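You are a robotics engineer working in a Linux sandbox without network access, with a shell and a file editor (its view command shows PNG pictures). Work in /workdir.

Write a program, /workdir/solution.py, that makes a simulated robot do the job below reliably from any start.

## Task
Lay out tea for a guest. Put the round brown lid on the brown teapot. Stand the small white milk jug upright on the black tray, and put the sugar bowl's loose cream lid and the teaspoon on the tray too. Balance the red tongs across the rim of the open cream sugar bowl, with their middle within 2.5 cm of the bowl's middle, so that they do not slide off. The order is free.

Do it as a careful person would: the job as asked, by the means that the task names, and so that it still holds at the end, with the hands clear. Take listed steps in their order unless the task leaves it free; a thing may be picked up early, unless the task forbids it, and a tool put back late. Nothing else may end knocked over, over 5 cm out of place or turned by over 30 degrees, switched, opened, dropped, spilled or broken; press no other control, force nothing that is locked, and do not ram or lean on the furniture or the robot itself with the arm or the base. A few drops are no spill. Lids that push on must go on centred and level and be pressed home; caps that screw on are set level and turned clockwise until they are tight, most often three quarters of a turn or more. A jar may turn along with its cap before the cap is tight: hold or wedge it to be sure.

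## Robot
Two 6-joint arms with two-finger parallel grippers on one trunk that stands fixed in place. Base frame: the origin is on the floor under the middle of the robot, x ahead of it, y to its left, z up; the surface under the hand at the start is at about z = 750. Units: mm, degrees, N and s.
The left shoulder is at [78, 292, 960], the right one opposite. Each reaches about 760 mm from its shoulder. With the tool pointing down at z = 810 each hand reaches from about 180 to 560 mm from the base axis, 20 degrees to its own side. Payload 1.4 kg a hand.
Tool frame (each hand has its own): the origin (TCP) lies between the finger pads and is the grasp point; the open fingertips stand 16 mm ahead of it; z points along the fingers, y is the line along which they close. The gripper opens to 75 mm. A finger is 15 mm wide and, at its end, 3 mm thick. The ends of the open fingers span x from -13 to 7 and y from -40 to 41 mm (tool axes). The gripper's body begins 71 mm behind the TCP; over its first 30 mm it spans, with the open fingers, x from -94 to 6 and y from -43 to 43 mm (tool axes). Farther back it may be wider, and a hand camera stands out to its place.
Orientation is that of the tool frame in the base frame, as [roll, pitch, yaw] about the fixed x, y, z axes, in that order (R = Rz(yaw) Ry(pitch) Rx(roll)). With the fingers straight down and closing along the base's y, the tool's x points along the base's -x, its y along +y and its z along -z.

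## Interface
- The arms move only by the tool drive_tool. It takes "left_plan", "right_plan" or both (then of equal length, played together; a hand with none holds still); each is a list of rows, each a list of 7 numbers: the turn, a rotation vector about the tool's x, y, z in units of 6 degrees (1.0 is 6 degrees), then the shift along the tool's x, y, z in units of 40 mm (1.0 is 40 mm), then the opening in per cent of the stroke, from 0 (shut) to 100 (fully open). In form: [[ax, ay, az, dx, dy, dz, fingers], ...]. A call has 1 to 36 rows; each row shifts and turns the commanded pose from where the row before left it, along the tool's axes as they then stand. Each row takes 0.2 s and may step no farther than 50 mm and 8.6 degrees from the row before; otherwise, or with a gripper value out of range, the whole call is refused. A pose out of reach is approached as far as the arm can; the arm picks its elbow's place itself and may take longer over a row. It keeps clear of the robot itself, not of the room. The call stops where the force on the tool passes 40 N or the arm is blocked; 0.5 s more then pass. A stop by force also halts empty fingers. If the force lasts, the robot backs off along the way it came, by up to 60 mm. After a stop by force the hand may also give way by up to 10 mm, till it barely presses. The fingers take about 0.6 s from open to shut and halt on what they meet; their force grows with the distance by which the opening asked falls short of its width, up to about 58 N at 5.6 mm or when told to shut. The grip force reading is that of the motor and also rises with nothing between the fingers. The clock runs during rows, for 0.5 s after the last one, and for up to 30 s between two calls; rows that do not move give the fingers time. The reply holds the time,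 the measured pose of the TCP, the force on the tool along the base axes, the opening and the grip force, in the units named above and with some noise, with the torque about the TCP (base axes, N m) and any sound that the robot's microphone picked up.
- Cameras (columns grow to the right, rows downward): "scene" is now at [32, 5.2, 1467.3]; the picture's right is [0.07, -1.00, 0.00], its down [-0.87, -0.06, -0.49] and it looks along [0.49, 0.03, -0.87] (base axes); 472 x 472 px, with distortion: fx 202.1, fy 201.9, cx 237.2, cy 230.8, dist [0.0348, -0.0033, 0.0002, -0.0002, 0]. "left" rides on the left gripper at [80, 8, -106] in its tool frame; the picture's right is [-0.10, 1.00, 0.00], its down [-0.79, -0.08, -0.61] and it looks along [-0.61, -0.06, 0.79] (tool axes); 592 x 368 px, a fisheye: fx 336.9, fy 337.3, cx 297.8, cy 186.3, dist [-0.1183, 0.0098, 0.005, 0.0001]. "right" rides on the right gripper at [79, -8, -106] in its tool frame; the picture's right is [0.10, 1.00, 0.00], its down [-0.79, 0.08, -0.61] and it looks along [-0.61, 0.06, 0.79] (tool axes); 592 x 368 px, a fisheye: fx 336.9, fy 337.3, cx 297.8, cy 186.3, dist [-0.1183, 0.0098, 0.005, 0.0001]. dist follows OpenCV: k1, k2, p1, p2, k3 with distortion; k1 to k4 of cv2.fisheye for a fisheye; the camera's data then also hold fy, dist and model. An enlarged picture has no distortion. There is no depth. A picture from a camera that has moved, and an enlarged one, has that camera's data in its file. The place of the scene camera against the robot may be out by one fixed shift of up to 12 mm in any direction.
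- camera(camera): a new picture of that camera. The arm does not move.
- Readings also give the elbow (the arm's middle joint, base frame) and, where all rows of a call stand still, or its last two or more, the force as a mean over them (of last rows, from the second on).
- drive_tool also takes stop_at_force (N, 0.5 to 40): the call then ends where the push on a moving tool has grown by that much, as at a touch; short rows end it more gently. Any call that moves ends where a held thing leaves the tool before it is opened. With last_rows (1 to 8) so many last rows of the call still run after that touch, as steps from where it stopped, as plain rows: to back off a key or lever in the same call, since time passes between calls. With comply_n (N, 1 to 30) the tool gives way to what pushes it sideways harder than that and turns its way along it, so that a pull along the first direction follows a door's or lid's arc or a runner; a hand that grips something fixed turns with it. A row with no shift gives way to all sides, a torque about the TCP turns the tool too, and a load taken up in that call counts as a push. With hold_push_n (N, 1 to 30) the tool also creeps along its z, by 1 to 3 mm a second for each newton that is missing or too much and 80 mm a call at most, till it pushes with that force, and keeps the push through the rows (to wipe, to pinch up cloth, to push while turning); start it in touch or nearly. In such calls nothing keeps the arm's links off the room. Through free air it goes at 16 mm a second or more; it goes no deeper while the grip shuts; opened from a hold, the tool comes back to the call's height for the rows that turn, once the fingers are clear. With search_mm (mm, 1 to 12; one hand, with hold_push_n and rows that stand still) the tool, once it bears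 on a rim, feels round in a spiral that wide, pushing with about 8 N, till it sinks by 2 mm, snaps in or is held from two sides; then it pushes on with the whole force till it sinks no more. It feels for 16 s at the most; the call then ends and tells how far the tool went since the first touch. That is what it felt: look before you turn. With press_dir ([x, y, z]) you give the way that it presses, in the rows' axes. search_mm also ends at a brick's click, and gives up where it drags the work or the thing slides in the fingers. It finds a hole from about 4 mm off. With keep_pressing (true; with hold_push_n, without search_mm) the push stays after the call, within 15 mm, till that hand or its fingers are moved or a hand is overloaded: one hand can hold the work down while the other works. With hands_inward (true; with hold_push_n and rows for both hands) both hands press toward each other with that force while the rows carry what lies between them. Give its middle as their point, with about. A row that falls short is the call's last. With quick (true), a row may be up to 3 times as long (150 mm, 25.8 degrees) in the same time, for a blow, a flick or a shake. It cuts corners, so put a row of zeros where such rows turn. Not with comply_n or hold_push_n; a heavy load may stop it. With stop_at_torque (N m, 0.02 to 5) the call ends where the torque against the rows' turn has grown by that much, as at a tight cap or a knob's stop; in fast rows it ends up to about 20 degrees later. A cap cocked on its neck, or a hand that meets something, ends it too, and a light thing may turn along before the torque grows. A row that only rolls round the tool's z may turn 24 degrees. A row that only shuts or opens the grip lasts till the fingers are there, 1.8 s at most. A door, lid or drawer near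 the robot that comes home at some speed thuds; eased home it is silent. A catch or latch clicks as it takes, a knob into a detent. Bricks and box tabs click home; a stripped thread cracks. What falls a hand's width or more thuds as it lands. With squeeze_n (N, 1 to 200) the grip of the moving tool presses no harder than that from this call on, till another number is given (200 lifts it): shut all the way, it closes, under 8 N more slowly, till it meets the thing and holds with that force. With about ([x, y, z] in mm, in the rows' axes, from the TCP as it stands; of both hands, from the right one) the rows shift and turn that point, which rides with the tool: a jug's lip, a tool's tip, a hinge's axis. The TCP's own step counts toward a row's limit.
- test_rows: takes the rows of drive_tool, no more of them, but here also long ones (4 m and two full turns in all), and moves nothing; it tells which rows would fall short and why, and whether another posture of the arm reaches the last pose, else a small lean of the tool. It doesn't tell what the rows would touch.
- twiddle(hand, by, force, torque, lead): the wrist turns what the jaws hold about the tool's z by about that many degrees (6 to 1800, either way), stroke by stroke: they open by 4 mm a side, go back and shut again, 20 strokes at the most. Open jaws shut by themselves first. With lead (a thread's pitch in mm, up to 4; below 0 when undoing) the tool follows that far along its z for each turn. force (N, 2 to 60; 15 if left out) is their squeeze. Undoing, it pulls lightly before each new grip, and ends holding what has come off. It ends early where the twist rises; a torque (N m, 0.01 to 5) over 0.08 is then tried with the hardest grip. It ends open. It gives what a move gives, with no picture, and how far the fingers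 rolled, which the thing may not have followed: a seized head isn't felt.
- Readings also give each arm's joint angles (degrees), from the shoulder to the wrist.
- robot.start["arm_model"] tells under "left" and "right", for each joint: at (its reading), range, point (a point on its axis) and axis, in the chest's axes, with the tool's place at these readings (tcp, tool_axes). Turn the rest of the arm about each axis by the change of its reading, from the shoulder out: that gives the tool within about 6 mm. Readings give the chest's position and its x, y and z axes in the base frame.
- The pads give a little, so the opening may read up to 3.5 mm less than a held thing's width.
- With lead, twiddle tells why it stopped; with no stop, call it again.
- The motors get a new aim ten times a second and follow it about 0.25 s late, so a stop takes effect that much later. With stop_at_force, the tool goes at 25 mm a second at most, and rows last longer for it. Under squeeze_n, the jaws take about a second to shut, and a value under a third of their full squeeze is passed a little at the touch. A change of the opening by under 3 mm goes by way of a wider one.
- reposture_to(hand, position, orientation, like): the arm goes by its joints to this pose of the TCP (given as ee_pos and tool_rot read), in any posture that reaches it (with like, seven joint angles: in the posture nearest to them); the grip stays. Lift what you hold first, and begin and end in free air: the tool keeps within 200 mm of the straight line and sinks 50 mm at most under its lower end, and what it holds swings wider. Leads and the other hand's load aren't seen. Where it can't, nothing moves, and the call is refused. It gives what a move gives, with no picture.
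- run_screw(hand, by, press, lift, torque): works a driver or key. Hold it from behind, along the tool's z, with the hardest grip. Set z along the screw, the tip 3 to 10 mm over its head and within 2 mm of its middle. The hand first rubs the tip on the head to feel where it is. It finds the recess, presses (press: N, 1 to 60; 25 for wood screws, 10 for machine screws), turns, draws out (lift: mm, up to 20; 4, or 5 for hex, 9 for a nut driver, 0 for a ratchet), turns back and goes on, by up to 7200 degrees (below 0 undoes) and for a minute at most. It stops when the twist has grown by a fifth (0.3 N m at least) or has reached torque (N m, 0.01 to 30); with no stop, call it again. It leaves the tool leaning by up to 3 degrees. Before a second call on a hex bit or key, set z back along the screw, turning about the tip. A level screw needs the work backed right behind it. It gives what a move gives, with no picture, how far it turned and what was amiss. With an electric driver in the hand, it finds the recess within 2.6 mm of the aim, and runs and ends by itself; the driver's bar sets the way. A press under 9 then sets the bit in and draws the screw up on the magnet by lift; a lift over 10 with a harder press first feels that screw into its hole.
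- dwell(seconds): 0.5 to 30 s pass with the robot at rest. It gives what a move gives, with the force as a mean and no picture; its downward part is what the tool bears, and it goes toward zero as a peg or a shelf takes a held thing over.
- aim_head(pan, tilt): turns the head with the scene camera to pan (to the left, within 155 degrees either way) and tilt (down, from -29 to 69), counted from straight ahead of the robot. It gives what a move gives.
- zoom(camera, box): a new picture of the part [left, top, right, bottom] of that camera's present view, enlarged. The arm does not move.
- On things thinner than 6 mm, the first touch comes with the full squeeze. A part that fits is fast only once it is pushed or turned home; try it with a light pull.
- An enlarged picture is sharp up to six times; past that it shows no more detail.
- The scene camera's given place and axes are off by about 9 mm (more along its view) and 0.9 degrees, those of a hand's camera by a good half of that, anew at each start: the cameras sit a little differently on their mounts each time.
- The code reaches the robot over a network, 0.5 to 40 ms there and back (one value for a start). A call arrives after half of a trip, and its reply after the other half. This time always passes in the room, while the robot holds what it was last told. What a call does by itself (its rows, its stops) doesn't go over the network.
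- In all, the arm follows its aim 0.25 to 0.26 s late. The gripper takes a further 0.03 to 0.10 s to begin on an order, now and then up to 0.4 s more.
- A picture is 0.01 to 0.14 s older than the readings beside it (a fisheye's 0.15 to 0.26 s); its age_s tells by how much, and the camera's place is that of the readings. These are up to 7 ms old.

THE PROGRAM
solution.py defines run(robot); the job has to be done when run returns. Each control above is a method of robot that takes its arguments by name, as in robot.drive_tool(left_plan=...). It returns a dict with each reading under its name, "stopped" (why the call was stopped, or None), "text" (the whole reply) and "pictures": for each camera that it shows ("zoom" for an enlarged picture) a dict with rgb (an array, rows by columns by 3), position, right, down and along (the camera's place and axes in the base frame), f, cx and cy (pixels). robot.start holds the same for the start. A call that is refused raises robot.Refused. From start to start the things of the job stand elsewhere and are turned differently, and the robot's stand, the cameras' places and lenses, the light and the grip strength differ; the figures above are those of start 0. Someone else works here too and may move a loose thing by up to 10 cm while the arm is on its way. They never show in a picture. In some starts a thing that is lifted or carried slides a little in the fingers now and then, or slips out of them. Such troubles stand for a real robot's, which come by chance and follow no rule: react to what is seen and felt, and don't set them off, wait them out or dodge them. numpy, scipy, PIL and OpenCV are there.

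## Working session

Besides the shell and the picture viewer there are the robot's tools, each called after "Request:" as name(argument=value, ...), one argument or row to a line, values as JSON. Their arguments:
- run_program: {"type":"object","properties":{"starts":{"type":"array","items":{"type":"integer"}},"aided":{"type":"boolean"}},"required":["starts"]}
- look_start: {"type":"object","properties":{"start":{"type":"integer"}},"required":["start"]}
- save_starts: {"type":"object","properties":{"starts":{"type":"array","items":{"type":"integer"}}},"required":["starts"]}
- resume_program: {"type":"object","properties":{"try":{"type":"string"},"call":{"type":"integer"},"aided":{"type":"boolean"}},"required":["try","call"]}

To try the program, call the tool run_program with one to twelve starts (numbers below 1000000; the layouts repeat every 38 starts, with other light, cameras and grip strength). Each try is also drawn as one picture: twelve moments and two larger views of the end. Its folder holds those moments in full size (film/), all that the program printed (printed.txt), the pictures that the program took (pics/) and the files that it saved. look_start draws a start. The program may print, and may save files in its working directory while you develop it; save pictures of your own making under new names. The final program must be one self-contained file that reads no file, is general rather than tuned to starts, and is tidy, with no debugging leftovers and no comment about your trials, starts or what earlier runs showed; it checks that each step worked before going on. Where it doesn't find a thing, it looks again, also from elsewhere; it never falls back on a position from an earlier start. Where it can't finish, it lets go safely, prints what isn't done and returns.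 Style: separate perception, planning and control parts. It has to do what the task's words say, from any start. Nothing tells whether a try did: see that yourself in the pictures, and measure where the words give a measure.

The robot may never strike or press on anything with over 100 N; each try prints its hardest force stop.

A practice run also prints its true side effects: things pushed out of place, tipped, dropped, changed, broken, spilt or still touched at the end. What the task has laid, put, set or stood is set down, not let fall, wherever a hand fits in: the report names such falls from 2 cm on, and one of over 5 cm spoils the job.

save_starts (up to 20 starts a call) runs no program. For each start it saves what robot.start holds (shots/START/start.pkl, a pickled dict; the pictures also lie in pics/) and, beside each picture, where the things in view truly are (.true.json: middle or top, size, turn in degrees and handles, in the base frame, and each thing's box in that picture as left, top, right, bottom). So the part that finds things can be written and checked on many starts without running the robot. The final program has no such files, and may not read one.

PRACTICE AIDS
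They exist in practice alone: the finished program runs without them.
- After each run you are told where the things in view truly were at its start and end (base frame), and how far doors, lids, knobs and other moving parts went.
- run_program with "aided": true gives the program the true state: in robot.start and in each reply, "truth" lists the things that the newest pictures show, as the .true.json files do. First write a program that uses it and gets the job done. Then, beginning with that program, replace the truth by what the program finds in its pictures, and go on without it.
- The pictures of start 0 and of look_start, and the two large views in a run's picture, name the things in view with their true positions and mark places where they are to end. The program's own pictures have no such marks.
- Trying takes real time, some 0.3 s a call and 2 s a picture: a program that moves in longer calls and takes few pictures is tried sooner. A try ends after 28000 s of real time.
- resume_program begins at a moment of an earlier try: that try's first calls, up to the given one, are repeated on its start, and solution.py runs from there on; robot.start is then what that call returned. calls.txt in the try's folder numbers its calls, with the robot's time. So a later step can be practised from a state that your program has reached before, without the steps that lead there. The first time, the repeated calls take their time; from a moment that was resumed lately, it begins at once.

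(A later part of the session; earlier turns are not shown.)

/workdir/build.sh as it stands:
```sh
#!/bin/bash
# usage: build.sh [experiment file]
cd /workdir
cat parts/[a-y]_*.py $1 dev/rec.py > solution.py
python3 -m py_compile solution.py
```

View /workdir/v/moved.png

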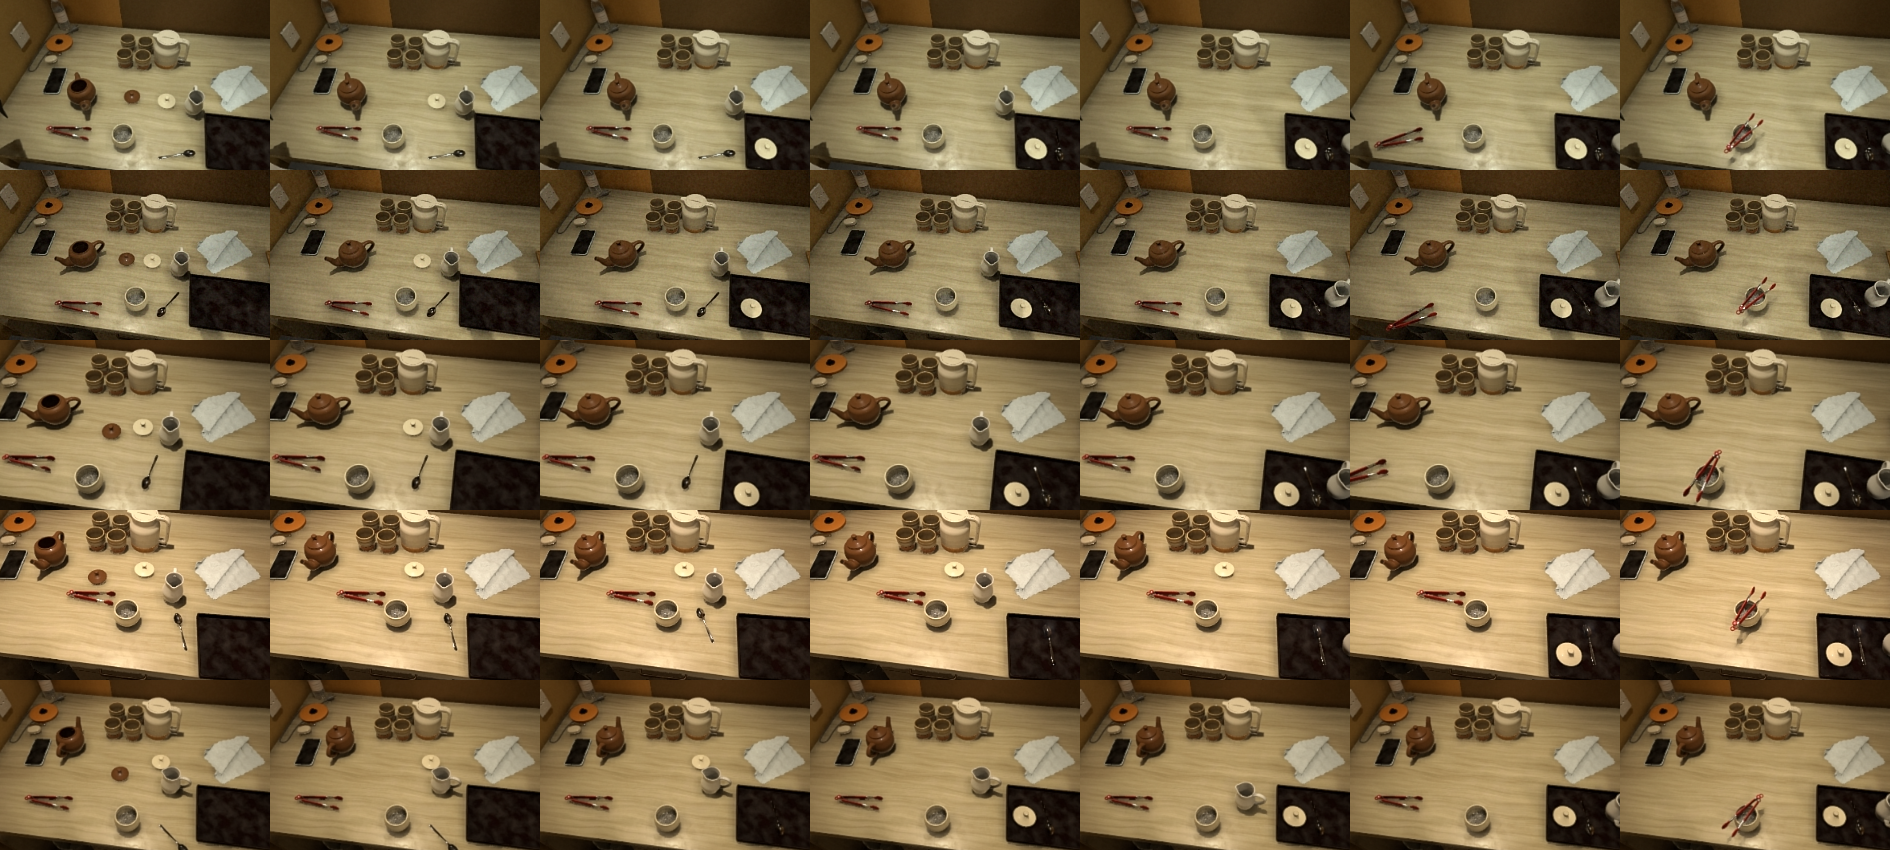

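Request:
run_program(
  starts=[1074,1075,1076,1077,1078,1079,1080,1081,1082,1083,1084,1085],
)

```text
start 1074: the program ran to its end; ended at 362 s after 364 calls; force stops 0; side effects: none; picture: runs/064_start1074/film.png
truly, at the start (base frame, mm): teapot lid middle [576.0, 179.0, 770.0], turned 115.0 degrees; teapot middle [577.0, 350.0, 797.0], turned 0.0 degrees; milk jug middle [538.0, -68.0, 800.0], turned 94.0 degrees; tea tray top [332.0, -256.0, 755.0], turned 97.0 degrees; sugar bowl lid middle [535.0, 68.0, 768.0], turned -79.0 degrees; teaspoon middle [404.0, 21.0, 757.0], turned 93.0 degrees; tongs middle [379.0, 464.0, 765.0], turned -90.0 degrees; sugar bowl middle [312.0, 206.0, 782.0], turned 9.0 degrees; leather tray middle [332.0, -256.0, 761.0], turned 97.0 degrees; top desk drawer middle [409.0, 80.0, 613.0], slid to 0.0 (shut 0.0, open 360.0)
truly, at the end (base frame, mm): teapot lid middle [578.0, 351.0, 854.0], turned 134.0 degrees; teapot middle [577.0, 350.0, 797.0], turned 0.0 degrees; milk jug middle [359.0, -335.0, 805.0], turned -11.0 degrees; tea tray top [333.0, -257.0, 755.0], turned 97.0 degrees; sugar bowl lid middle [310.0, -178.0, 773.0], turned -125.0 degrees; teaspoon middle [354.0, -255.0, 762.0], turned 31.0 degrees; tongs middle [305.0, 202.0, 824.0], turned 160.0 degrees; sugar bowl middle [312.0, 206.0, 782.0], turned 9.0 degrees; leather tray middle [333.0, -257.0, 761.0], turned 97.0 degrees; tea bag middle [497.0, -510.0, 760.0]; tea bag middle [560.0, -508.0, 760.0]; bamboo dish middle [560.0, -508.0, 757.0], turned -89.0 degrees; mobile phone middle [563.0, 579.0, 755.0], turned -84.0 degrees
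truly, parts that move: top desk drawer slides from 0 (shut) to 360 (open) mm: 0 at the start, 0 to 0 on the way, 0 at the end; kettle lid turns from 0 (shut) to 80 (open) degrees: 0 at the start, 0 to 0 on the way, 0 at the end; kettle lid button slides from 0 (shut) to 3 (open) mm: -0 at the start, -0 to -0 on the way, -0 at the end; kettle switch turns from 0 (shut) to 14 (open) degrees: 0 at the start, 0 to 0 on the way, 0 at the end; desk light switch rocker turns from -7 (shut) to 7 (open) degrees: 7 at the start, 7 to 7 on the way, 7 at the end; earbud case lid turns from 0 (shut) to 100 (open) degrees: -0 at the start, -0 to -0 on the way, -0 at the end; middle desk drawer slides from 0 (shut) to 360 (open) mm: 0 at the start, 0 to 0 on the way, 0 at the end
Tea is laid out.

start 1075: the program ran to its end; ended at 360 s after 358 calls; force stops 0; side effects: none; picture: runs/064_start1075/film.png
truly, at the start (base frame, mm): teapot lid middle [560.0, 196.0, 770.0], turned 8.0 degrees; teapot middle [577.0, 350.0, 797.0], turned 0.0 degrees; milk jug middle [562.0, -59.0, 800.0], turned -14.0 degrees; tea tray top [290.0, -322.0, 755.0], turned 88.0 degrees; sugar bowl lid middle [552.0, 86.0, 768.0], turned 95.0 degrees; teaspoon middle [247.0, 47.0, 757.0], turned -49.0 degrees; tongs middle [394.0, 277.0, 765.0], turned -90.0 degrees; sugar bowl middle [417.0, 127.0, 782.0], turned 173.0 degrees; leather tray middle [290.0, -322.0, 761.0], turned 88.0 degrees; mobile phone middle [563.0, 579.0, 755.0], turned -84.0 degrees
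truly, at the end (base frame, mm): teapot lid middle [580.0, 350.0, 854.0], turned 22.0 degrees; teapot middle [577.0, 350.0, 797.0], turned 0.0 degrees; milk jug middle [328.0, -420.0, 805.0], turned 31.0 degrees; tea tray top [292.0, -324.0, 755.0], turned 88.0 degrees; sugar bowl lid middle [264.0, -242.0, 773.0], turned 78.0 degrees; teaspoon middle [315.0, -326.0, 762.0], turned -137.0 degrees; tongs middle [412.0, 124.0, 824.0], turned 154.0 degrees; sugar bowl middle [417.0, 127.0, 782.0], turned 173.0 degrees; leather tray middle [292.0, -324.0, 761.0], turned 88.0 degrees; tea bag middle [497.0, -510.0, 760.0]; tea bag middle [560.0, -508.0, 760.0]; bamboo dish middle [560.0, -508.0, 757.0], turned -89.0 degrees; mobile phone middle [563.0, 579.0, 755.0], turned -84.0 degrees
truly, parts that move: kettle lid turns from 0 (shut) to 80 (open) degrees: 0 at the start, 0 to 0 on the way, 0 at the end; top desk drawer slides from 0 (shut) to 360 (open) mm: 0 at the start, 0 to 0 on the way, 0 at the end; kettle switch turns from 0 (shut) to 14 (open) degrees: 0 at the start, 0 to 0 on the way, 0 at the end; kettle lid button slides from 0 (shut) to 3 (open) mm: -0 at the start, -0 to -0 on the way, -0 at the end; desk light switch rocker turns from -7 (shut) to 7 (open) degrees: 7 at the start, 7 to 7 on the way, 7 at the end; earbud case lid turns from 0 (shut) to 100 (open) degrees: -0 at the start, -0 to -0 on the way, -0 at the end; middle desk drawer slides from 0 (shut) to 360 (open) mm: 0 at the start, 0 to 0 on the way, 0 at the end
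Tea is laid out.

start 1076: the program ran to its end; ended at 717 s after 794 calls; force stops 0; side effects: none; picture: runs/064_start1076/film.png
truly, at the start (base frame, mm): teapot lid middle [512.0, 322.0, 770.0], turned -48.0 degrees; teapot middle [704.0, 439.0, 797.0], turned -6.0 degrees; milk jug middle [545.0, -44.0, 800.0], turned -2.0 degrees; tea tray top [410.0, -270.0, 755.0], turned -90.0 degrees; sugar bowl lid middle [643.0, 61.0, 768.0], turned -82.0 degrees; teaspoon middle [336.0, -37.0, 757.0], turned 144.0 degrees; tongs middle [372.0, 368.0, 765.0], turned -90.0 degrees; sugar bowl middle [327.0, 174.0, 782.0], turned 158.0 degrees; leather tray middle [410.0, -270.0, 761.0], turned -90.0 degrees; top desk drawer middle [459.0, 80.0, 613.0], slid to 0.0 (shut 0.0, open 360.0)
truly, at the end (base frame, mm): teapot lid middle [709.0, 440.0, 854.0], turned -36.0 degrees; teapot middle [704.0, 439.0, 797.0], turned -6.0 degrees; milk jug middle [440.0, -359.0, 805.0], turned -40.0 degrees; tea tray top [410.0, -270.0, 755.0], turned -90.0 degrees; sugar bowl lid middle [376.0, -190.0, 773.0], turned -117.0 degrees; teaspoon middle [426.0, -270.0, 762.0], turned -154.0 degrees; tongs middle [329.0, 178.0, 824.0], turned -24.0 degrees; sugar bowl middle [327.0, 174.0, 782.0], turned 158.0 degrees; leather tray middle [410.0, -270.0, 761.0], turned -90.0 degrees; tea bag middle [547.0, -510.0, 760.0]
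truly, parts that move: top desk drawer slides from 0 (shut) to 360 (open) mm: 0 at the start, 0 to 0 on the way, 0 at the end; kettle lid turns from 0 (shut) to 80 (open) degrees: 0 at the start, 0 to 0 on the way, 0 at the end; kettle switch turns from 0 (shut) to 14 (open) degrees: 0 at the start, 0 to 0 on the way, 0 at the end; desk light switch rocker turns from -7 (shut) to 7 (open) degrees: 7 at the start, 7 to 7 on the way, 7 at the end; kettle lid button slides from 0 (shut) to 3 (open) mm: -0 at the start, -0 to -0 on the way, -0 at the end; middle desk drawer slides from 0 (shut) to 360 (open) mm: 0 at the start, 0 to 0 on the way, 0 at the end; earbud case lid turns from 0 (shut) to 100 (open) degrees: -0 at the start, -0 to -0 on the way, -0 at the end
Moving the teapot lid: it does not sink into the opening.
Moving the teapot lid: it does not sink into the opening.
Tea is laid out.

start 1077: the program ran to its end; ended at 346 s after 365 calls; force stops 0; side effects: none; picture: runs/064_start1077/film.png
truly, at the start (base frame, mm): teapot lid middle [522.0, 265.0, 770.0], turned -161.0 degrees; teapot middle [643.0, 306.0, 797.0], turned 90.0 degrees; milk jug middle [608.0, -60.0, 800.0], turned -47.0 degrees; tea tray top [410.0, -320.0, 755.0], turned -90.0 degrees; sugar bowl lid middle [645.0, 116.0, 768.0], turned -139.0 degrees; teaspoon middle [410.0, -54.0, 757.0], turned -100.0 degrees; tongs middle [444.0, 329.0, 765.0], turned -90.0 degrees; sugar bowl middle [391.0, 135.0, 782.0], turned -16.0 degrees; leather tray middle [410.0, -320.0, 761.0], turned -90.0 degrees; mobile phone middle [613.0, 529.0, 755.0], turned -84.0 degrees
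truly, at the end (base frame, mm): teapot lid middle [643.0, 311.0, 854.0], turned -155.0 degrees; teapot middle [643.0, 306.0, 797.0], turned 90.0 degrees; milk jug middle [432.0, -409.0, 805.0], turned -38.0 degrees; tea tray top [410.0, -320.0, 755.0], turned -90.0 degrees; sugar bowl lid middle [383.0, -237.0, 773.0], turned 177.0 degrees; teaspoon middle [414.0, -337.0, 762.0], turned 172.0 degrees; tongs middle [384.0, 131.0, 824.0], turned 152.0 degrees; sugar bowl middle [391.0, 135.0, 782.0], turned -16.0 degrees; leather tray middle [410.0, -320.0, 761.0], turned -90.0 degrees; tea bag middle [547.0, -560.0, 760.0]
truly, parts that move: top desk drawer slides from 0 (shut) to 360 (open) mm: 0 at the start, 0 to 0 on the way, 0 at the end; kettle lid turns from 0 (shut) to 80 (open) degrees: 0 at the start, 0 to 0 on the way, 0 at the end; kettle switch turns from 0 (shut) to 14 (open) degrees: 0 at the start, 0 to 0 on the way, 0 at the end; desk light switch rocker turns from -7 (shut) to 7 (open) degrees: 7 at the start, 7 to 7 on the way, 7 at the end; kettle lid button slides from 0 (shut) to 3 (open) mm: -0 at the start, -0 to -0 on the way, -0 at the end; earbud case lid turns from 0 (shut) to 100 (open) degrees: -0 at the start, -0 to -0 on the way, -0 at the end; middle desk drawer slides from 0 (shut) to 360 (open) mm: 0 at the start, 0 to 0 on the way, 0 at the end
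Tea is laid out.

start 1078: the program ran to its end; ended at 345 s after 357 calls; force stops 0; side effects: none; picture: runs/064_start1078/film.png
truly, at the start (base frame, mm): teapot lid middle [617.0, 255.0, 770.0], turned -19.0 degrees; teapot middle [633.0, 432.0, 797.0], turned 86.0 degrees; milk jug middle [572.0, -1.0, 800.0], turned -7.0 degrees; tea tray top [410.0, -220.0, 755.0], turned -90.0 degrees; sugar bowl lid middle [520.0, 143.0, 768.0], turned -76.0 degrees; teaspoon middle [369.0, -4.0, 757.0], turned -18.0 degrees; tongs middle [389.0, 379.0, 765.0], turned -90.0 degrees; sugar bowl middle [357.0, 185.0, 782.0], turned -68.0 degrees; leather tray middle [410.0, -220.0, 761.0], turned -90.0 degrees
truly, at the end (base frame, mm): teapot lid middle [633.0, 436.0, 854.0], turned -2.0 degrees; teapot middle [633.0, 432.0, 797.0], turned 86.0 degrees; milk jug middle [428.0, -302.0, 805.0], turned -9.0 degrees; tea tray top [410.0, -220.0, 755.0], turned -90.0 degrees; sugar bowl lid middle [377.0, -140.0, 773.0], turned -112.0 degrees; teaspoon middle [428.0, -218.0, 762.0], turned 33.0 degrees; tongs middle [349.0, 182.0, 824.0], turned 158.0 degrees; sugar bowl middle [357.0, 185.0, 782.0], turned -68.0 degrees; leather tray middle [410.0, -220.0, 761.0], turned -90.0 degrees; tea bag middle [547.0, -460.0, 760.0]
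truly, parts that move: top desk drawer slides from 0 (shut) to 360 (open) mm: 0 at the start, 0 to 0 on the way, 0 at the end; kettle lid turns from 0 (shut) to 80 (open) degrees: 0 at the start, 0 to 0 on the way, 0 at the end; kettle switch turns from 0 (shut) to 14 (open) degrees: 0 at the start, 0 to 0 on the way, 0 at the end; desk light switch rocker turns from -7 (shut) to 7 (open) degrees: 7 at the start, 7 to 7 on the way, 7 at the end; kettle lid button slides from 0 (shut) to 3 (open) mm: -0 at the start, -0 to -0 on the way, -0 at the end; earbud case lid turns from 0 (shut) to 100 (open) degrees: -0 at the start, -0 to -0 on the way, -0 at the end; middle desk drawer slides from 0 (shut) to 360 (open) mm: 0 at the start, 0 to 0 on the way, 0 at the end
Tea is laid out.

start 1079: the program ran to its end; ended at 390 s after 403 calls; force stops 0; side effects: none; picture: runs/064_start1079/film.png
truly, at the start (base frame, mm): teapot lid middle [665.0, 198.0, 770.0], turned -1.0 degrees; teapot middle [582.0, 364.0, 797.0], turned 24.0 degrees; milk jug middle [676.0, 44.0, 800.0], turned -58.0 degrees; tea tray top [404.0, -222.0, 755.0], turned -92.0 degrees; sugar bowl lid middle [548.0, 103.0, 768.0], turned -5.0 degrees; teaspoon middle [372.0, -6.0, 757.0], turned 9.0 degrees; tongs middle [411.0, 440.0, 765.0], turned -90.0 degrees; sugar bowl middle [355.0, 156.0, 782.0], turned -51.0 degrees; leather tray middle [404.0, -222.0, 761.0], turned -92.0 degrees; top desk drawer middle [509.0, 80.0, 613.0], slid to 0.0 (shut 0.0, open 360.0)
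truly, at the end (base frame, mm): teapot lid middle [584.0, 365.0, 854.0], turned 16.0 degrees; teapot middle [582.0, 364.0, 797.0], turned 24.0 degrees; milk jug middle [432.0, -296.0, 805.0], turned -45.0 degrees; tea tray top [404.0, -222.0, 755.0], turned -92.0 degrees; sugar bowl lid middle [370.0, -138.0, 773.0], turned -27.0 degrees; teaspoon middle [412.0, -218.0, 762.0], turned 34.0 degrees; tongs middle [347.0, 154.0, 824.0], turned 154.0 degrees; sugar bowl middle [355.0, 156.0, 782.0], turned -51.0 degrees; leather tray middle [404.0, -222.0, 761.0], turned -92.0 degrees; tea bag middle [597.0, -510.0, 760.0]
truly, parts that move: top desk drawer slides from 0 (shut) to 360 (open) mm: 0 at the start, 0 to 0 on the way, 0 at the end; kettle lid turns from 0 (shut) to 80 (open) degrees: 0 at the start, 0 to 0 on the way, 0 at the end; kettle switch turns from 0 (shut) to 14 (open) degrees: 0 at the start, 0 to 0 on the way, 0 at the end; desk light switch rocker turns from -7 (shut) to 7 (open) degrees: 7 at the start, 7 to 7 on the way, 7 at the end; kettle lid button slides from 0 (shut) to 3 (open) mm: -0 at the start, -0 to -0 on the way, -0 at the end; earbud case lid turns from 0 (shut) to 100 (open) degrees: -0 at the start, -0 to -0 on the way, -0 at the end; middle desk drawer slides from 0 (shut) to 360 (open) mm: 0 at the start, 0 to 0 on the way, 0 at the end
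Moving the teaspoon: the hand camera does not find the teaspoon.
Tea is laid out.

start 1080: the program ran to its end; ended at 537 s after 555 calls; force stops 0; side effects: none; picture: runs/064_start1080/film.png
truly, at the start (base frame, mm): teapot lid middle [629.0, 251.0, 770.0], turned 94.0 degrees; teapot middle [677.0, 400.0, 797.0], turned 0.0 degrees; milk jug middle [663.0, -42.0, 800.0], turned 176.0 degrees; tea tray top [430.0, -178.0, 755.0], turned -75.0 degrees; sugar bowl lid middle [636.0, 74.0, 768.0], turned -26.0 degrees; teaspoon middle [405.0, 71.0, 757.0], turned -14.0 degrees; tongs middle [508.0, 385.0, 765.0], turned -90.0 degrees; sugar bowl middle [448.0, 232.0, 782.0], turned -109.0 degrees; leather tray middle [430.0, -178.0, 761.0], turned -75.0 degrees; top desk drawer middle [509.0, 130.0, 613.0], slid to 0.0 (shut 0.0, open 360.0)
truly, at the end (base frame, mm): teapot lid middle [735.0, 449.0, 854.0], turned -173.0 degrees; teapot middle [731.0, 448.0, 797.0], turned 0.0 degrees; milk jug middle [441.0, -247.0, 805.0], turned 170.0 degrees; tea tray top [430.0, -178.0, 755.0], turned -75.0 degrees; sugar bowl lid middle [411.0, -98.0, 773.0], turned -54.0 degrees; teaspoon middle [446.0, -194.0, 762.0], turned 15.0 degrees; tongs middle [444.0, 237.0, 824.0], turned -11.0 degrees; sugar bowl middle [448.0, 232.0, 782.0], turned -109.0 degrees; leather tray middle [430.0, -178.0, 761.0], turned -75.0 degrees; tea bag middle [597.0, -460.0, 760.0]
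truly, parts that move: top desk drawer slides from 0 (shut) to 360 (open) mm: 0 at the start, 0 to 0 on the way, 0 at the end; kettle lid turns from 0 (shut) to 80 (open) degrees: 0 at the start, 0 to 0 on the way, 0 at the end; kettle switch turns from 0 (shut) to 14 (open) degrees: 0 at the start, 0 to 0 on the way, 0 at the end; kettle lid button slides from 0 (shut) to 3 (open) mm: -0 at the start, -0 to -0 on the way, -0 at the end; earbud case lid turns from 0 (shut) to 100 (open) degrees: -0 at the start, -0 to -0 on the way, -0 at the end; middle desk drawer slides from 0 (shut) to 360 (open) mm: 0 at the start, 0 to 0 on the way, 0 at the end
Moving the teapot lid: the teapot is not where it was.
Moving the teapot lid: the fingers have lost their hold.
Moving the teapot lid: the fingers have lost their hold.
Tea is laid out.

start 1081: the program ran to its end; ended at 410 s after 426 calls; force stops 0; side effects: none; picture: runs/064_start1081/film.png
truly, at the start (base frame, mm): teapot lid middle [575.0, 227.0, 770.0], turned -176.0 degrees; teapot middle [677.0, 350.0, 797.0], turned 0.0 degrees; milk jug middle [608.0, -60.0, 800.0], turned 0.0 degrees; tea tray top [402.0, -271.0, 755.0], turned 85.0 degrees; sugar bowl lid middle [591.0, 34.0, 768.0], turned 85.0 degrees; teaspoon middle [461.0, 38.0, 757.0], turned 6.0 degrees; tongs middle [389.0, 338.0, 765.0], turned -90.0 degrees; sugar bowl middle [454.0, 131.0, 782.0], turned 162.0 degrees; leather tray middle [402.0, -271.0, 761.0], turned 85.0 degrees
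truly, at the end (base frame, mm): teapot lid middle [679.0, 350.0, 854.0], turned -173.0 degrees; teapot middle [677.0, 350.0, 797.0], turned 0.0 degrees; milk jug middle [428.0, -365.0, 805.0], turned -45.0 degrees; tea tray top [402.0, -271.0, 755.0], turned 85.0 degrees; sugar bowl lid middle [373.0, -193.0, 773.0], turned 23.0 degrees; teaspoon middle [415.0, -278.0, 762.0], turned 26.0 degrees; tongs middle [447.0, 127.0, 824.0], turned 156.0 degrees; sugar bowl middle [454.0, 131.0, 782.0], turned 162.0 degrees; leather tray middle [402.0, -271.0, 761.0], turned 85.0 degrees; tea bag middle [597.0, -510.0, 760.0]
truly, parts that move: top desk drawer slides from 0 (shut) to 360 (open) mm: 0 at the start, 0 to 0 on the way, 0 at the end; kettle lid turns from 0 (shut) to 80 (open) degrees: 0 at the start, 0 to 0 on the way, 0 at the end; kettle switch turns from 0 (shut) to 14 (open) degrees: 0 at the start, 0 to 0 on the way, 0 at the end; desk light switch rocker turns from -7 (shut) to 7 (open) degrees: 7 at the start, 7 to 7 on the way, 7 at the end; kettle lid button slides from 0 (shut) to 3 (open) mm: -0 at the start, -0 to -0 on the way, -0 at the end; earbud case lid turns from 0 (shut) to 100 (open) degrees: -0 at the start, -0 to -0 on the way, -0 at the end; middle desk drawer slides from 0 (shut) to 360 (open) mm: 0 at the start, 0 to 0 on the way, 0 at the end
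Moving the teaspoon: the fingers have lost their hold.
Tea is laid out.

start 1082: the program ran to its end; ended at 389 s after 394 calls; force stops 0; side effects: none; picture: runs/064_start1082/film.png
truly, at the start (base frame, mm): teapot lid middle [519.0, 299.0, 770.0], turned -106.0 degrees; teapot middle [640.0, 386.0, 797.0], turned 90.0 degrees; milk jug middle [574.0, -77.0, 800.0], turned -90.0 degrees; tea tray top [340.0, -266.0, 755.0], turned -88.0 degrees; sugar bowl lid middle [648.0, 77.0, 768.0], turned 159.0 degrees; teaspoon middle [348.0, 33.0, 757.0], turned -108.0 degrees; tongs middle [453.0, 439.0, 765.0], turned -90.0 degrees; sugar bowl middle [354.0, 252.0, 782.0], turned 169.0 degrees; leather tray middle [340.0, -266.0, 761.0], turned -88.0 degrees; top desk drawer middle [459.0, 80.0, 613.0], slid to 0.0 (shut 0.0, open 360.0)
truly, at the end (base frame, mm): teapot lid middle [639.0, 388.0, 854.0], turned -24.0 degrees; teapot middle [640.0, 386.0, 797.0], turned 90.0 degrees; milk jug middle [371.0, -346.0, 805.0], turned -161.0 degrees; tea tray top [340.0, -266.0, 755.0], turned -87.0 degrees; sugar bowl lid middle [321.0, -185.0, 773.0], turned 118.0 degrees; teaspoon middle [367.0, -265.0, 762.0], turned -152.0 degrees; tongs middle [351.0, 246.0, 824.0], turned 171.0 degrees; sugar bowl middle [354.0, 252.0, 782.0], turned 169.0 degrees; leather tray middle [340.0, -266.0, 761.0], turned -87.0 degrees; tea bag middle [547.0, -510.0, 760.0]
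truly, parts that move: top desk drawer slides from 0 (shut) to 360 (open) mm: 0 at the start, 0 to 0 on the way, 0 at the end; kettle lid turns from 0 (shut) to 80 (open) degrees: 0 at the start, 0 to 0 on the way, 0 at the end; kettle switch turns from 0 (shut) to 14 (open) degrees: 0 at the start, 0 to 0 on the way, 0 at the end; desk light switch rocker turns from -7 (shut) to 7 (open) degrees: 7 at the start, 7 to 7 on the way, 7 at the end; kettle lid button slides from 0 (shut) to 3 (open) mm: -0 at the start, -0 to -0 on the way, -0 at the end; middle desk drawer slides from 0 (shut) to 360 (open) mm: 0 at the start, 0 to 0 on the way, 0 at the end; earbud case lid turns from 0 (shut) to 100 (open) degrees: -0 at the start, -0 to -0 on the way, -0 at the end
Moving the teapot lid: the hand camera does not find the teapot lid.
Tea is laid out.

start 1083: the program ran to its end; ended at 418 s after 421 calls; force stops 0; side effects: none; picture: runs/064_start1083/film.png
truly, at the start (base frame, mm): teapot lid middle [532.0, 199.0, 770.0], turned -72.0 degrees; teapot middle [562.0, 456.0, 797.0], turned -94.0 degrees; milk jug middle [508.0, -10.0, 800.0], turned 0.0 degrees; tea tray top [360.0, -220.0, 755.0], turned -90.0 degrees; sugar bowl lid middle [555.0, 95.0, 768.0], turned 177.0 degrees; teaspoon middle [227.0, 86.0, 757.0], turned 111.0 degrees; tongs middle [403.0, 393.0, 765.0], turned -90.0 degrees; sugar bowl middle [310.0, 332.0, 782.0], turned -161.0 degrees; leather tray middle [360.0, -220.0, 761.0], turned -90.0 degrees; top desk drawer middle [409.0, 130.0, 613.0], slid to 0.0 (shut 0.0, open 360.0); stoneware cup middle [719.0, 237.0, 785.0], turned 111.0 degrees; stoneware cup middle [719.0, 325.0, 785.0], turned 44.0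 degrees
truly, at the end (base frame, mm): teapot lid middle [563.0, 455.0, 854.0], turned -45.0 degrees; teapot middle [562.0, 456.0, 797.0], turned -94.0 degrees; milk jug middle [380.0, -297.0, 805.0], turned -14.0 degrees; tea tray top [360.0, -220.0, 755.0], turned -90.0 degrees; sugar bowl lid middle [318.0, -137.0, 773.0], turned 141.0 degrees; teaspoon middle [413.0, -161.0, 762.0], turned 113.0 degrees; tongs middle [307.0, 326.0, 824.0], turned -173.0 degrees; sugar bowl middle [310.0, 332.0, 782.0], turned -161.0 degrees; tea bag middle [497.0, -460.0, 760.0]; leather tray middle [360.0, -220.0, 761.0], turned -90.0 degrees; tea bag middle [560.0, -458.0, 760.0]; bamboo dish middle [560.0, -458.0, 757.0], turned -89.0 degrees; mobile phone middle [563.0, 629.0, 755.0], turned -84.0 degrees
truly, parts that move: top desk drawer slides from 0 (shut) to 360 (open) mm: 0 at the start, 0 to 0 on the way, 0 at the end; kettle lid turns from 0 (shut) to 80 (open) degrees: 0 at the start, 0 to 0 on the way, 0 at the end; kettle switch turns from 0 (shut) to 14 (open) degrees: 0 at the start, 0 to 0 on the way, 0 at the end; kettle lid button slides from 0 (shut) to 3 (open) mm: -0 at the start, -0 to -0 on the way, -0 at the end; desk light switch rocker turns from -7 (shut) to 7 (open) degrees: 7 at the start, 7 to 7 on the way, 7 at the end; earbud case lid turns from 0 (shut) to 100 (open) degrees: -0 at the start, -0 to -0 on the way, -0 at the end; middle desk drawer slides from 0 (shut) to 360 (open) mm: 0 at the start, 0 to 0 on the way, 0 at the end
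Moving the teaspoon: the right hand met something.
Moving the teaspoon: the right hand met something.
Tea is laid out.

start 1084: the program ran to its end; ended at 354 s after 369 calls; force stops 0; side effects: none; picture: runs/064_start1084/film.png
truly, at the start (base frame, mm): teapot lid middle [572.0, 275.0, 770.0], turned 55.0 degrees; teapot middle [627.0, 400.0, 797.0], turned 0.0 degrees; milk jug middle [600.0, -13.0, 800.0], turned -5.0 degrees; tea tray top [410.0, -220.0, 755.0], turned -90.0 degrees; sugar bowl lid middle [550.0, 96.0, 768.0], turned 165.0 degrees; teaspoon middle [302.0, 26.0, 757.0], turned 20.0 degrees; tongs middle [402.0, 530.0, 765.0], turned -90.0 degrees; sugar bowl middle [379.0, 210.0, 782.0], turned -52.0 degrees; leather tray middle [410.0, -220.0, 761.0], turned -90.0 degrees; top desk drawer middle [459.0, 130.0, 613.0], slid to 0.0 (shut 0.0, open 360.0)
truly, at the end (base frame, mm): teapot lid middle [629.0, 401.0, 854.0], turned 77.0 degrees; teapot middle [627.0, 400.0, 797.0], turned 0.0 degrees; milk jug middle [453.0, -307.0, 805.0], turned -36.0 degrees; tea tray top [410.0, -220.0, 755.0], turned -90.0 degrees; sugar bowl lid middle [379.0, -143.0, 773.0], turned 124.0 degrees; teaspoon middle [429.0, -222.0, 762.0], turned 33.0 degrees; tongs middle [374.0, 205.0, 824.0], turned 163.0 degrees; sugar bowl middle [379.0, 210.0, 782.0], turned -52.0 degrees; leather tray middle [410.0, -220.0, 761.0], turned -90.0 degrees; tea bag middle [547.0, -460.0, 760.0]
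truly, parts that move: top desk drawer slides from 0 (shut) to 360 (open) mm: 0 at the start, 0 to 0 on the way, 0 at the end; kettle lid turns from 0 (shut) to 80 (open) degrees: 0 at the start, 0 to 0 on the way, 0 at the end; kettle switch turns from 0 (shut) to 14 (open) degrees: 0 at the start, 0 to 0 on the way, 0 at the end; kettle lid button slides from 0 (shut) to 3 (open) mm: -0 at the start, -0 to -0 on the way, -0 at the end; desk light switch rocker turns from -7 (shut) to 7 (open) degrees: 7 at the start, 7 to 7 on the way, 7 at the end; earbud case lid turns from 0 (shut) to 100 (open) degrees: -0 at the start, -0 to -0 on the way, -0 at the end; middle desk drawer slides from 0 (shut) to 360 (open) mm: 0 at the start, 0 to 0 on the way, 0 at the end
Tea is laid out.

start 1085: the program ran to its end; ended at 364 s after 367 calls; force stops 0; side effects: none; picture: runs/064_start1085/film.png
truly, at the start (base frame, mm): teapot lid middle [522.0, 122.0, 770.0], turned -20.0 degrees; teapot middle [641.0, 298.0, 797.0], turned 91.0 degrees; milk jug middle [558.0, -110.0, 800.0], turned 0.0 degrees; tea tray top [410.0, -320.0, 755.0], turned -90.0 degrees; sugar bowl lid middle [634.0, 5.0, 768.0], turned -54.0 degrees; teaspoon middle [392.0, -20.0, 757.0], turned 168.0 degrees; tongs middle [414.0, 349.0, 765.0], turned -90.0 degrees; sugar bowl middle [381.0, 79.0, 782.0], turned -161.0 degrees; leather tray middle [410.0, -320.0, 761.0], turned -90.0 degrees; top desk drawer middle [459.0, 30.0, 613.0], slid to 0.0 (shut 0.0, open 360.0)
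truly, at the end (base frame, mm): teapot lid middle [641.0, 302.0, 854.0], turned 2.0 degrees; teapot middle [641.0, 298.0, 797.0], turned 92.0 degrees; milk jug middle [426.0, -408.0, 805.0], turned -29.0 degrees; tea tray top [410.0, -320.0, 755.0], turned -90.0 degrees; sugar bowl lid middle [379.0, -243.0, 773.0], turned -86.0 degrees; teaspoon middle [413.0, -320.0, 762.0], turned 175.0 degrees; tongs middle [373.0, 78.0, 824.0], turned 144.0 degrees; sugar bowl middle [381.0, 79.0, 782.0], turned -161.0 degrees; leather tray middle [410.0, -320.0, 761.0], turned -90.0 degrees; tea bag middle [547.0, -560.0, 760.0]
truly, parts that move: top desk drawer slides from 0 (shut) to 360 (open) mm: 0 at the start, 0 to 0 on the way, 0 at the end; kettle lid turns from 0 (shut) to 80 (open) degrees: 0 at the start, 0 to 0 on the way, 0 at the end; kettle switch turns from 0 (shut) to 14 (open) degrees: 0 at the start, 0 to 0 on the way, 0 at the end; desk light switch rocker turns from -7 (shut) to 7 (open) degrees: 7 at the start, 7 to 7 on the way, 7 at the end; kettle lid button slides from 0 (shut) to 3 (open) mm: -0 at the start, -0 to -0 on the way, -0 at the end; earbud case lid turns from 0 (shut) to 100 (open) degrees: -0 at the start, -0 to -0 on the way, -0 at the end; middle desk drawer slides from 0 (shut) to 360 (open) mm: 0 at the start, 0 to 0 on the way, 0 at the end
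Tea is laid out.
```

```bash
cd /workdir; ls runs/064_start1083/pics | grep -v "json\|zoom" | tr '\n' ' '; echo; ls runs/064_start1076/pics | grep -v "json\|zoom" | tr '\n' ' '; echo; cat dev/rec.py; cat dev/replay.py | head -60
```

```text
000_left.png 000_right.png 000_scene.png 003_scene.png 015_left.png 018_left.png 022_left.png 027_right.png 030_right.png 034_right.png 037_scene.png 053_left.png 061_left.png 077_left.png 081_left.png 086_left.png 107_left.png 114_scene.png 130_left.png 136_left.png 154_left.png 158_left.png 184_scene.png 201_right.png 209_right.png 223_scene.png 240_right.png 254_scene.png 265_right.png 272_right.png 292_right.png 295_right.png 321_scene.png 337_left.png 343_left.png 350_left.png 358_left.png 362_left.png 384_scene.png 401_left.png 408_left.png 424_left.png 428_left.png 450_scene.png 
000_left.png 000_right.png 000_scene.png 003_scene.png 015_left.png 018_left.png 022_left.png 027_right.png 030_right.png 034_right.png 037_scene.png 053_left.png 060_left.png 081_left.png 085_left.png 112_scene.png 129_right.png 135_right.png 155_right.png 159_right.png 183_scene.png 195_right.png 201_right.png 220_right.png 224_right.png 250_scene.png 267_left.png 272_left.png 280_left.png 288_left.png 292_left.png 313_scene.png 330_left.png 337_left.png 354_left.png 357_left.png 362_left.png 369_left.png 388_left.png 410_left.png 431_left.png 445_left.png 463_left.png 466_left.png 471_left.png 487_left.png 493_left.png 514_left.png 538_scene.png 554_left.png 561_left.png 577_left.png 580_left.png 585_left.png 591_left.png 609_left.png 628_left.png 651_left.png 663_left.png 683_left.png 706_left.png 730_left.png 752_scene.png 768_left.png 773_left.png 787_left.png 791_left.png 796_left.png 803_left.png 826_left.png 834_scene.png 


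import pickle, time, traceback
class Rec:
    def __init__(s, robot):
        s._r = robot; s.start = robot.start; s.Refused = robot.Refused; s.log = [('start', s._clean(robot.start))]; s.f = open('dbg.txt', 'w'); s.t = 0; s.last = {}; s.potyaw = 0
    def _clean(s, r):
        d = {k: v for k, v in r.items() if k != 'pictures'}; d['pictures'] = {k: dict(v) for k, v in r.get('pictures', {}).items()}; return d
    def tr(s, d):
        T = {t['name']: t for t in d.get('truth') or [] if 'centre' in t and 'yaw' in t}
        for n, t in T.items():
            if n not in SHAPES: continue
            now = np.r_[t['centre'], t.get('tilt') or 0]
            if n in s.last and np.abs(now - s.last[n]).max() > (0.5 if n == 'teapot lid' else 1.5):
                extra = now[:3] - vec(*s.last['teapot'][:2], 0) - 2.8 * heading(s.potyaw) if n == 'teapot lid' and 'teapot' in s.last and now[2] > 830 else ''
                print('%d        TRUE' % len(s.log), n, now, t['yaw'], extra, file=s.f, flush=True)
            if n not in s.last or np.abs(now - s.last[n]).max() > (0.5 if n == 'teapot lid' else 1.5): s.last[n] = now
            if n == 'teapot': s.potyaw = t['yaw']
    def __getattr__(s, name):
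        def call(**kw):
            r = getattr(s._r, name)(**kw); d = s._clean(r); d['args'] = kw; s.tr(d); s.log.append((name, d)); s.t = r.get('time_s', s.t); return r
        return call
REC = None
def dbg(*a):
    np.set_printoptions(precision=2, suppress=True, linewidth=200)
    print('%d %.1f' % (len(REC.log) - 1, REC.t), *[round(float(x), 2) if isinstance(x, (float, np.floating)) else x for x in a], file=REC.f, flush=True)
_run = run
OUT = []; _J = []; _pp = lambda p: (p.p, p.R)
_init, _look, _desk = Job.__init__, Cameras.look, Cameras.desk
def _init2(j, r): _init(j, r); _J.append(j)
def _things(): return {n: _pp(p) for n, p in _J[-1].things.items()} if _J else {}
def _look2(c, arm):
    v = _look(c, arm); OUT.append(dict(i=len(REC.log) - 1, kind='hand', hand=arm.hand, pose=_pp(v.pose), tool=_pp(arm.where()), mount=_pp(arm.model.mount), gap=c.motors.gap(arm.hand), things=_things(), truth=REC.log[-1][1].get('truth'), load=arm.load, held=arm.held and _pp(arm.held))); return v
def _desk2(c):
    i = len(REC.log); v = _desk(c); OUT.append(dict(i=i, kind='plan', head=c.head.copy(), things=_things(), truth=REC.log[i][1].get('truth'))); return v
Job.__init__, Cameras.look, Cameras.desk = _init2, _look2, _desk2
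def run(robot):
    global REC
    REC = Rec(robot)
    try: _run(REC)
    except Exception:
        dbg(traceback.format_exc()); print('CRASH', traceback.format_exc()[-300:])
    finally:
        pickle.dump(REC.log, open('log.pkl', 'wb')); pickle.dump(OUT, open('views.pkl', 'wb'))
"""replay a run's own solution.py on its log; collects hand views and plan views -> /tmp/rp_RUN.pkl"""
import sys,os,pickle,types,numpy as np
def replay(run):
    f=f'/tmp/rp_{run}.pkl'
    if os.path.exists(f'/workdir/runs/{run}/views.pkl'): f=f'/workdir/runs/{run}/views.pkl'
    if os.path.exists(f): return pickle.load(open(f,'rb'))
    L=pickle.load(open(f'/workdir/runs/{run}/log.pkl','rb')); src=open(f'/workdir/runs/{run}/solution.py').read()
    src=src[:src.index('import pickle, time, traceback')]
    m=types.ModuleType('sol'); sys.modules['sol']=m; m.dbg=lambda *a:None; exec(compile(src,'sol','exec'),m.__dict__)
    class Fake:
        i=0; start=L[0][1]; Refused=type('Refused',(Exception,),{})
        def __getattr__(s,n):
            def call(**kw):
                s.i+=1; assert L[s.i][0]==n,(s.i,n,L[s.i][0]); return L[s.i][1]
            return call
    F=Fake(); out=[]; pp=lambda p:(p.p,p.R)
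    if hasattr(m,'Worker'):
        look=m.Worker.look
        def look2(w,hand):
            v=look(w,hand); out.append(dict(i=F.i,kind='hand',hand=hand,pose=pp(v.pose),tool=pp(w.where(hand)),mount=pp(w.models[hand].mount),gap=w.arms.gap(hand),things={n:pp(p) for n,p in w.things.items()},truth=L[F.i][1].get('truth'))); return v
        m.Worker.look=look2
        plan=m.Worker.plan_picture
        def plan2(w):
            i=F.i+1; v=plan(w); out.append(dict(i=i,kind='plan',head=w.head.copy(),things={n:pp(p) for n,p in w.things.items()},truth=L[i][1].get('truth'))); return v
        m.Worker.plan_picture=plan2
    else:
        J=[]; init=m.Job.__init__
        def init2(j,r): init(j,r); J.append(j)
        m.Job.__init__=init2; look=m.Cameras.look; desk=m.Cameras.desk
        def look2(c,arm):
            v=look(c,arm); out.append(dict(i=F.i,kind='hand',hand=arm.hand,pose=pp(v.pose),tool=pp(arm.where()),mount=pp(arm.model.mount),gap=c.motors.gap(arm.hand),things={n:pp(p) for n,p in J[0].things.items()},truth=L[F.i][1].get('truth'),load=arm.load,held=arm.held and pp(arm.held))); return v
        def desk2(c):
            i=F.i+1; v=desk(c); out.append(dict(i=i,kind='plan',head=c.head.copy(),things={n:pp(p) for n,p in J[0].things.items()},truth=L[i][1].get('truth'))); return v
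        m.Cameras.look=look2; m.Cameras.desk=desk2
    try: m.run(F)
    except Exception as e: print('replay ended',repr(e))
    pickle.dump(out,open(f,'wb')); return out
```

View /workdir/runs/064_start1083/film.png

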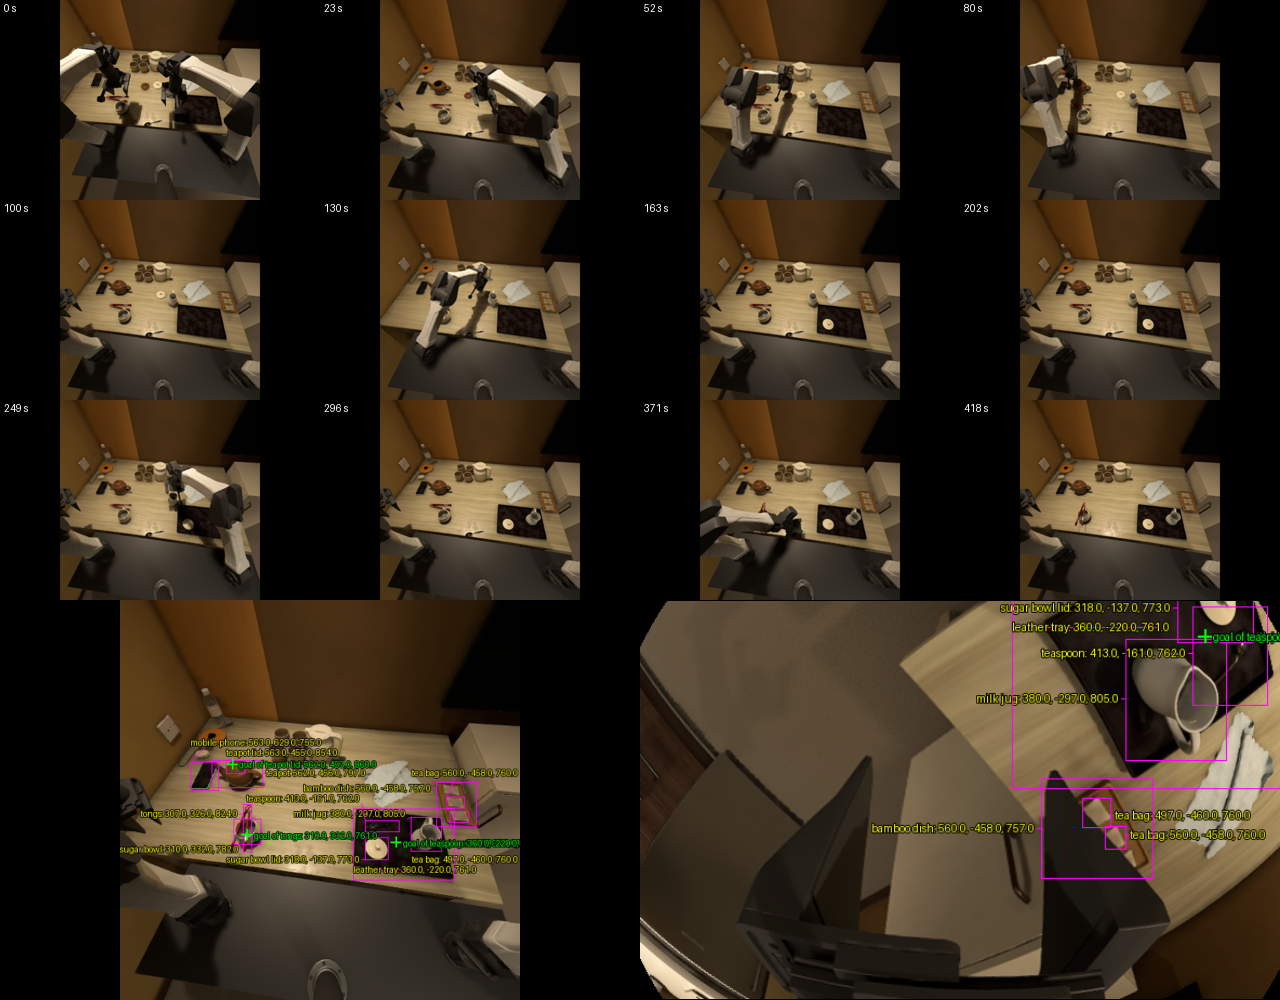

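```bash
cd /workdir; ./build.sh
```

```text
(no output)
```

Request:
run_program(
  starts=[1076,1083],
  aided=true,
)

```text
start 1076: the program ran to its end; ended at 569 s after 620 calls; force stops 0; side effects: none; picture: runs/065_start1076/film.png
truly, at the start (base frame, mm): teapot lid middle [512.0, 322.0, 770.0], turned -48.0 degrees; teapot middle [704.0, 439.0, 797.0], turned -6.0 degrees; milk jug middle [545.0, -44.0, 800.0], turned -2.0 degrees; tea tray top [410.0, -270.0, 755.0], turned -90.0 degrees; sugar bowl lid middle [643.0, 61.0, 768.0], turned -82.0 degrees; teaspoon middle [336.0, -37.0, 757.0], turned 144.0 degrees; tongs middle [372.0, 368.0, 765.0], turned -90.0 degrees; sugar bowl middle [327.0, 174.0, 782.0], turned 158.0 degrees; leather tray middle [410.0, -270.0, 761.0], turned -90.0 degrees; top desk drawer middle [459.0, 80.0, 613.0], slid to 0.0 (shut 0.0, open 360.0)
truly, at the end (base frame, mm): teapot lid middle [709.0, 438.0, 854.0], turned -17.0 degrees; teapot middle [704.0, 439.0, 797.0], turned -6.0 degrees; milk jug middle [440.0, -360.0, 805.0], turned -40.0 degrees; tea tray top [410.0, -270.0, 755.0], turned -90.0 degrees; sugar bowl lid middle [377.0, -191.0, 773.0], turned -117.0 degrees; teaspoon middle [428.0, -272.0, 762.0], turned -155.0 degrees; tongs middle [330.0, 180.0, 824.0], turned -25.0 degrees; sugar bowl middle [327.0, 174.0, 782.0], turned 157.0 degrees; leather tray middle [410.0, -270.0, 761.0], turned -90.0 degrees; tea bag middle [547.0, -510.0, 760.0]
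truly, parts that move: top desk drawer slides from 0 (shut) to 360 (open) mm: 0 at the start, 0 to 0 on the way, 0 at the end; kettle lid turns from 0 (shut) to 80 (open) degrees: 0 at the start, 0 to 0 on the way, 0 at the end; kettle switch turns from 0 (shut) to 14 (open) degrees: 0 at the start, 0 to 0 on the way, 0 at the end; desk light switch rocker turns from -7 (shut) to 7 (open) degrees: 7 at the start, 7 to 7 on the way, 7 at the end; kettle lid button slides from 0 (shut) to 3 (open) mm: -0 at the start, -0 to -0 on the way, -0 at the end; middle desk drawer slides from 0 (shut) to 360 (open) mm: 0 at the start, 0 to 0 on the way, 0 at the end; earbud case lid turns from 0 (shut) to 100 (open) degrees: -0 at the start, -0 to -0 on the way, -0 at the end
Moving the teapot lid: it does not sink into the opening.
Tea is laid out.

start 1083: the program ran to its end; ended at 348 s after 359 calls; force stops 0; side effects: none; picture: runs/065_start1083/film.png
truly, at the start (base frame, mm): teapot lid middle [532.0, 199.0, 770.0], turned -72.0 degrees; teapot middle [562.0, 456.0, 797.0], turned -94.0 degrees; milk jug middle [508.0, -10.0, 800.0], turned 0.0 degrees; tea tray top [360.0, -220.0, 755.0], turned -90.0 degrees; sugar bowl lid middle [555.0, 95.0, 768.0], turned 177.0 degrees; teaspoon middle [227.0, 86.0, 757.0], turned 111.0 degrees; tongs middle [403.0, 393.0, 765.0], turned -90.0 degrees; sugar bowl middle [310.0, 332.0, 782.0], turned -161.0 degrees; leather tray middle [360.0, -220.0, 761.0], turned -90.0 degrees; top desk drawer middle [409.0, 130.0, 613.0], slid to 0.0 (shut 0.0, open 360.0); stoneware cup middle [719.0, 237.0, 785.0], turned 111.0 degrees; stoneware cup middle [719.0, 325.0, 785.0], turned 44.0 degrees
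truly, at the end (base frame, mm): teapot lid middle [563.0, 453.0, 854.0], turned -45.0 degrees; teapot middle [562.0, 456.0, 797.0], turned -94.0 degrees; milk jug middle [395.0, -301.0, 805.0], turned -36.0 degrees; tea tray top [360.0, -220.0, 755.0], turned -90.0 degrees; sugar bowl lid middle [321.0, -140.0, 773.0], turned 141.0 degrees; teaspoon middle [360.0, -217.0, 762.0], turned 44.0 degrees; tongs middle [306.0, 327.0, 824.0], turned -172.0 degrees; sugar bowl middle [310.0, 332.0, 782.0], turned -161.0 degrees; tea bag middle [497.0, -460.0, 760.0]; leather tray middle [360.0, -220.0, 761.0], turned -90.0 degrees; tea bag middle [560.0, -458.0, 760.0]; bamboo dish middle [560.0, -458.0, 757.0], turned -89.0 degrees; mobile phone middle [563.0, 629.0, 755.0], turned -84.0 degrees
truly, parts that move: top desk drawer slides from 0 (shut) to 360 (open) mm: 0 at the start, 0 to 0 on the way, 0 at the end; kettle lid turns from 0 (shut) to 80 (open) degrees: 0 at the start, 0 to 0 on the way, 0 at the end; kettle switch turns from 0 (shut) to 14 (open) degrees: 0 at the start, 0 to 0 on the way, 0 at the end; kettle lid button slides from 0 (shut) to 3 (open) mm: -0 at the start, -0 to -0 on the way, -0 at the end; desk light switch rocker turns from -7 (shut) to 7 (open) degrees: 7 at the start, 7 to 7 on the way, 7 at the end; earbud case lid turns from 0 (shut) to 100 (open) degrees: -0 at the start, -0 to -0 on the way, -0 at the end; middle desk drawer slides from 0 (shut) to 360 (open) mm: 0 at the start, 0 to 0 on the way, 0 at the end
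Tea is laid out.
```

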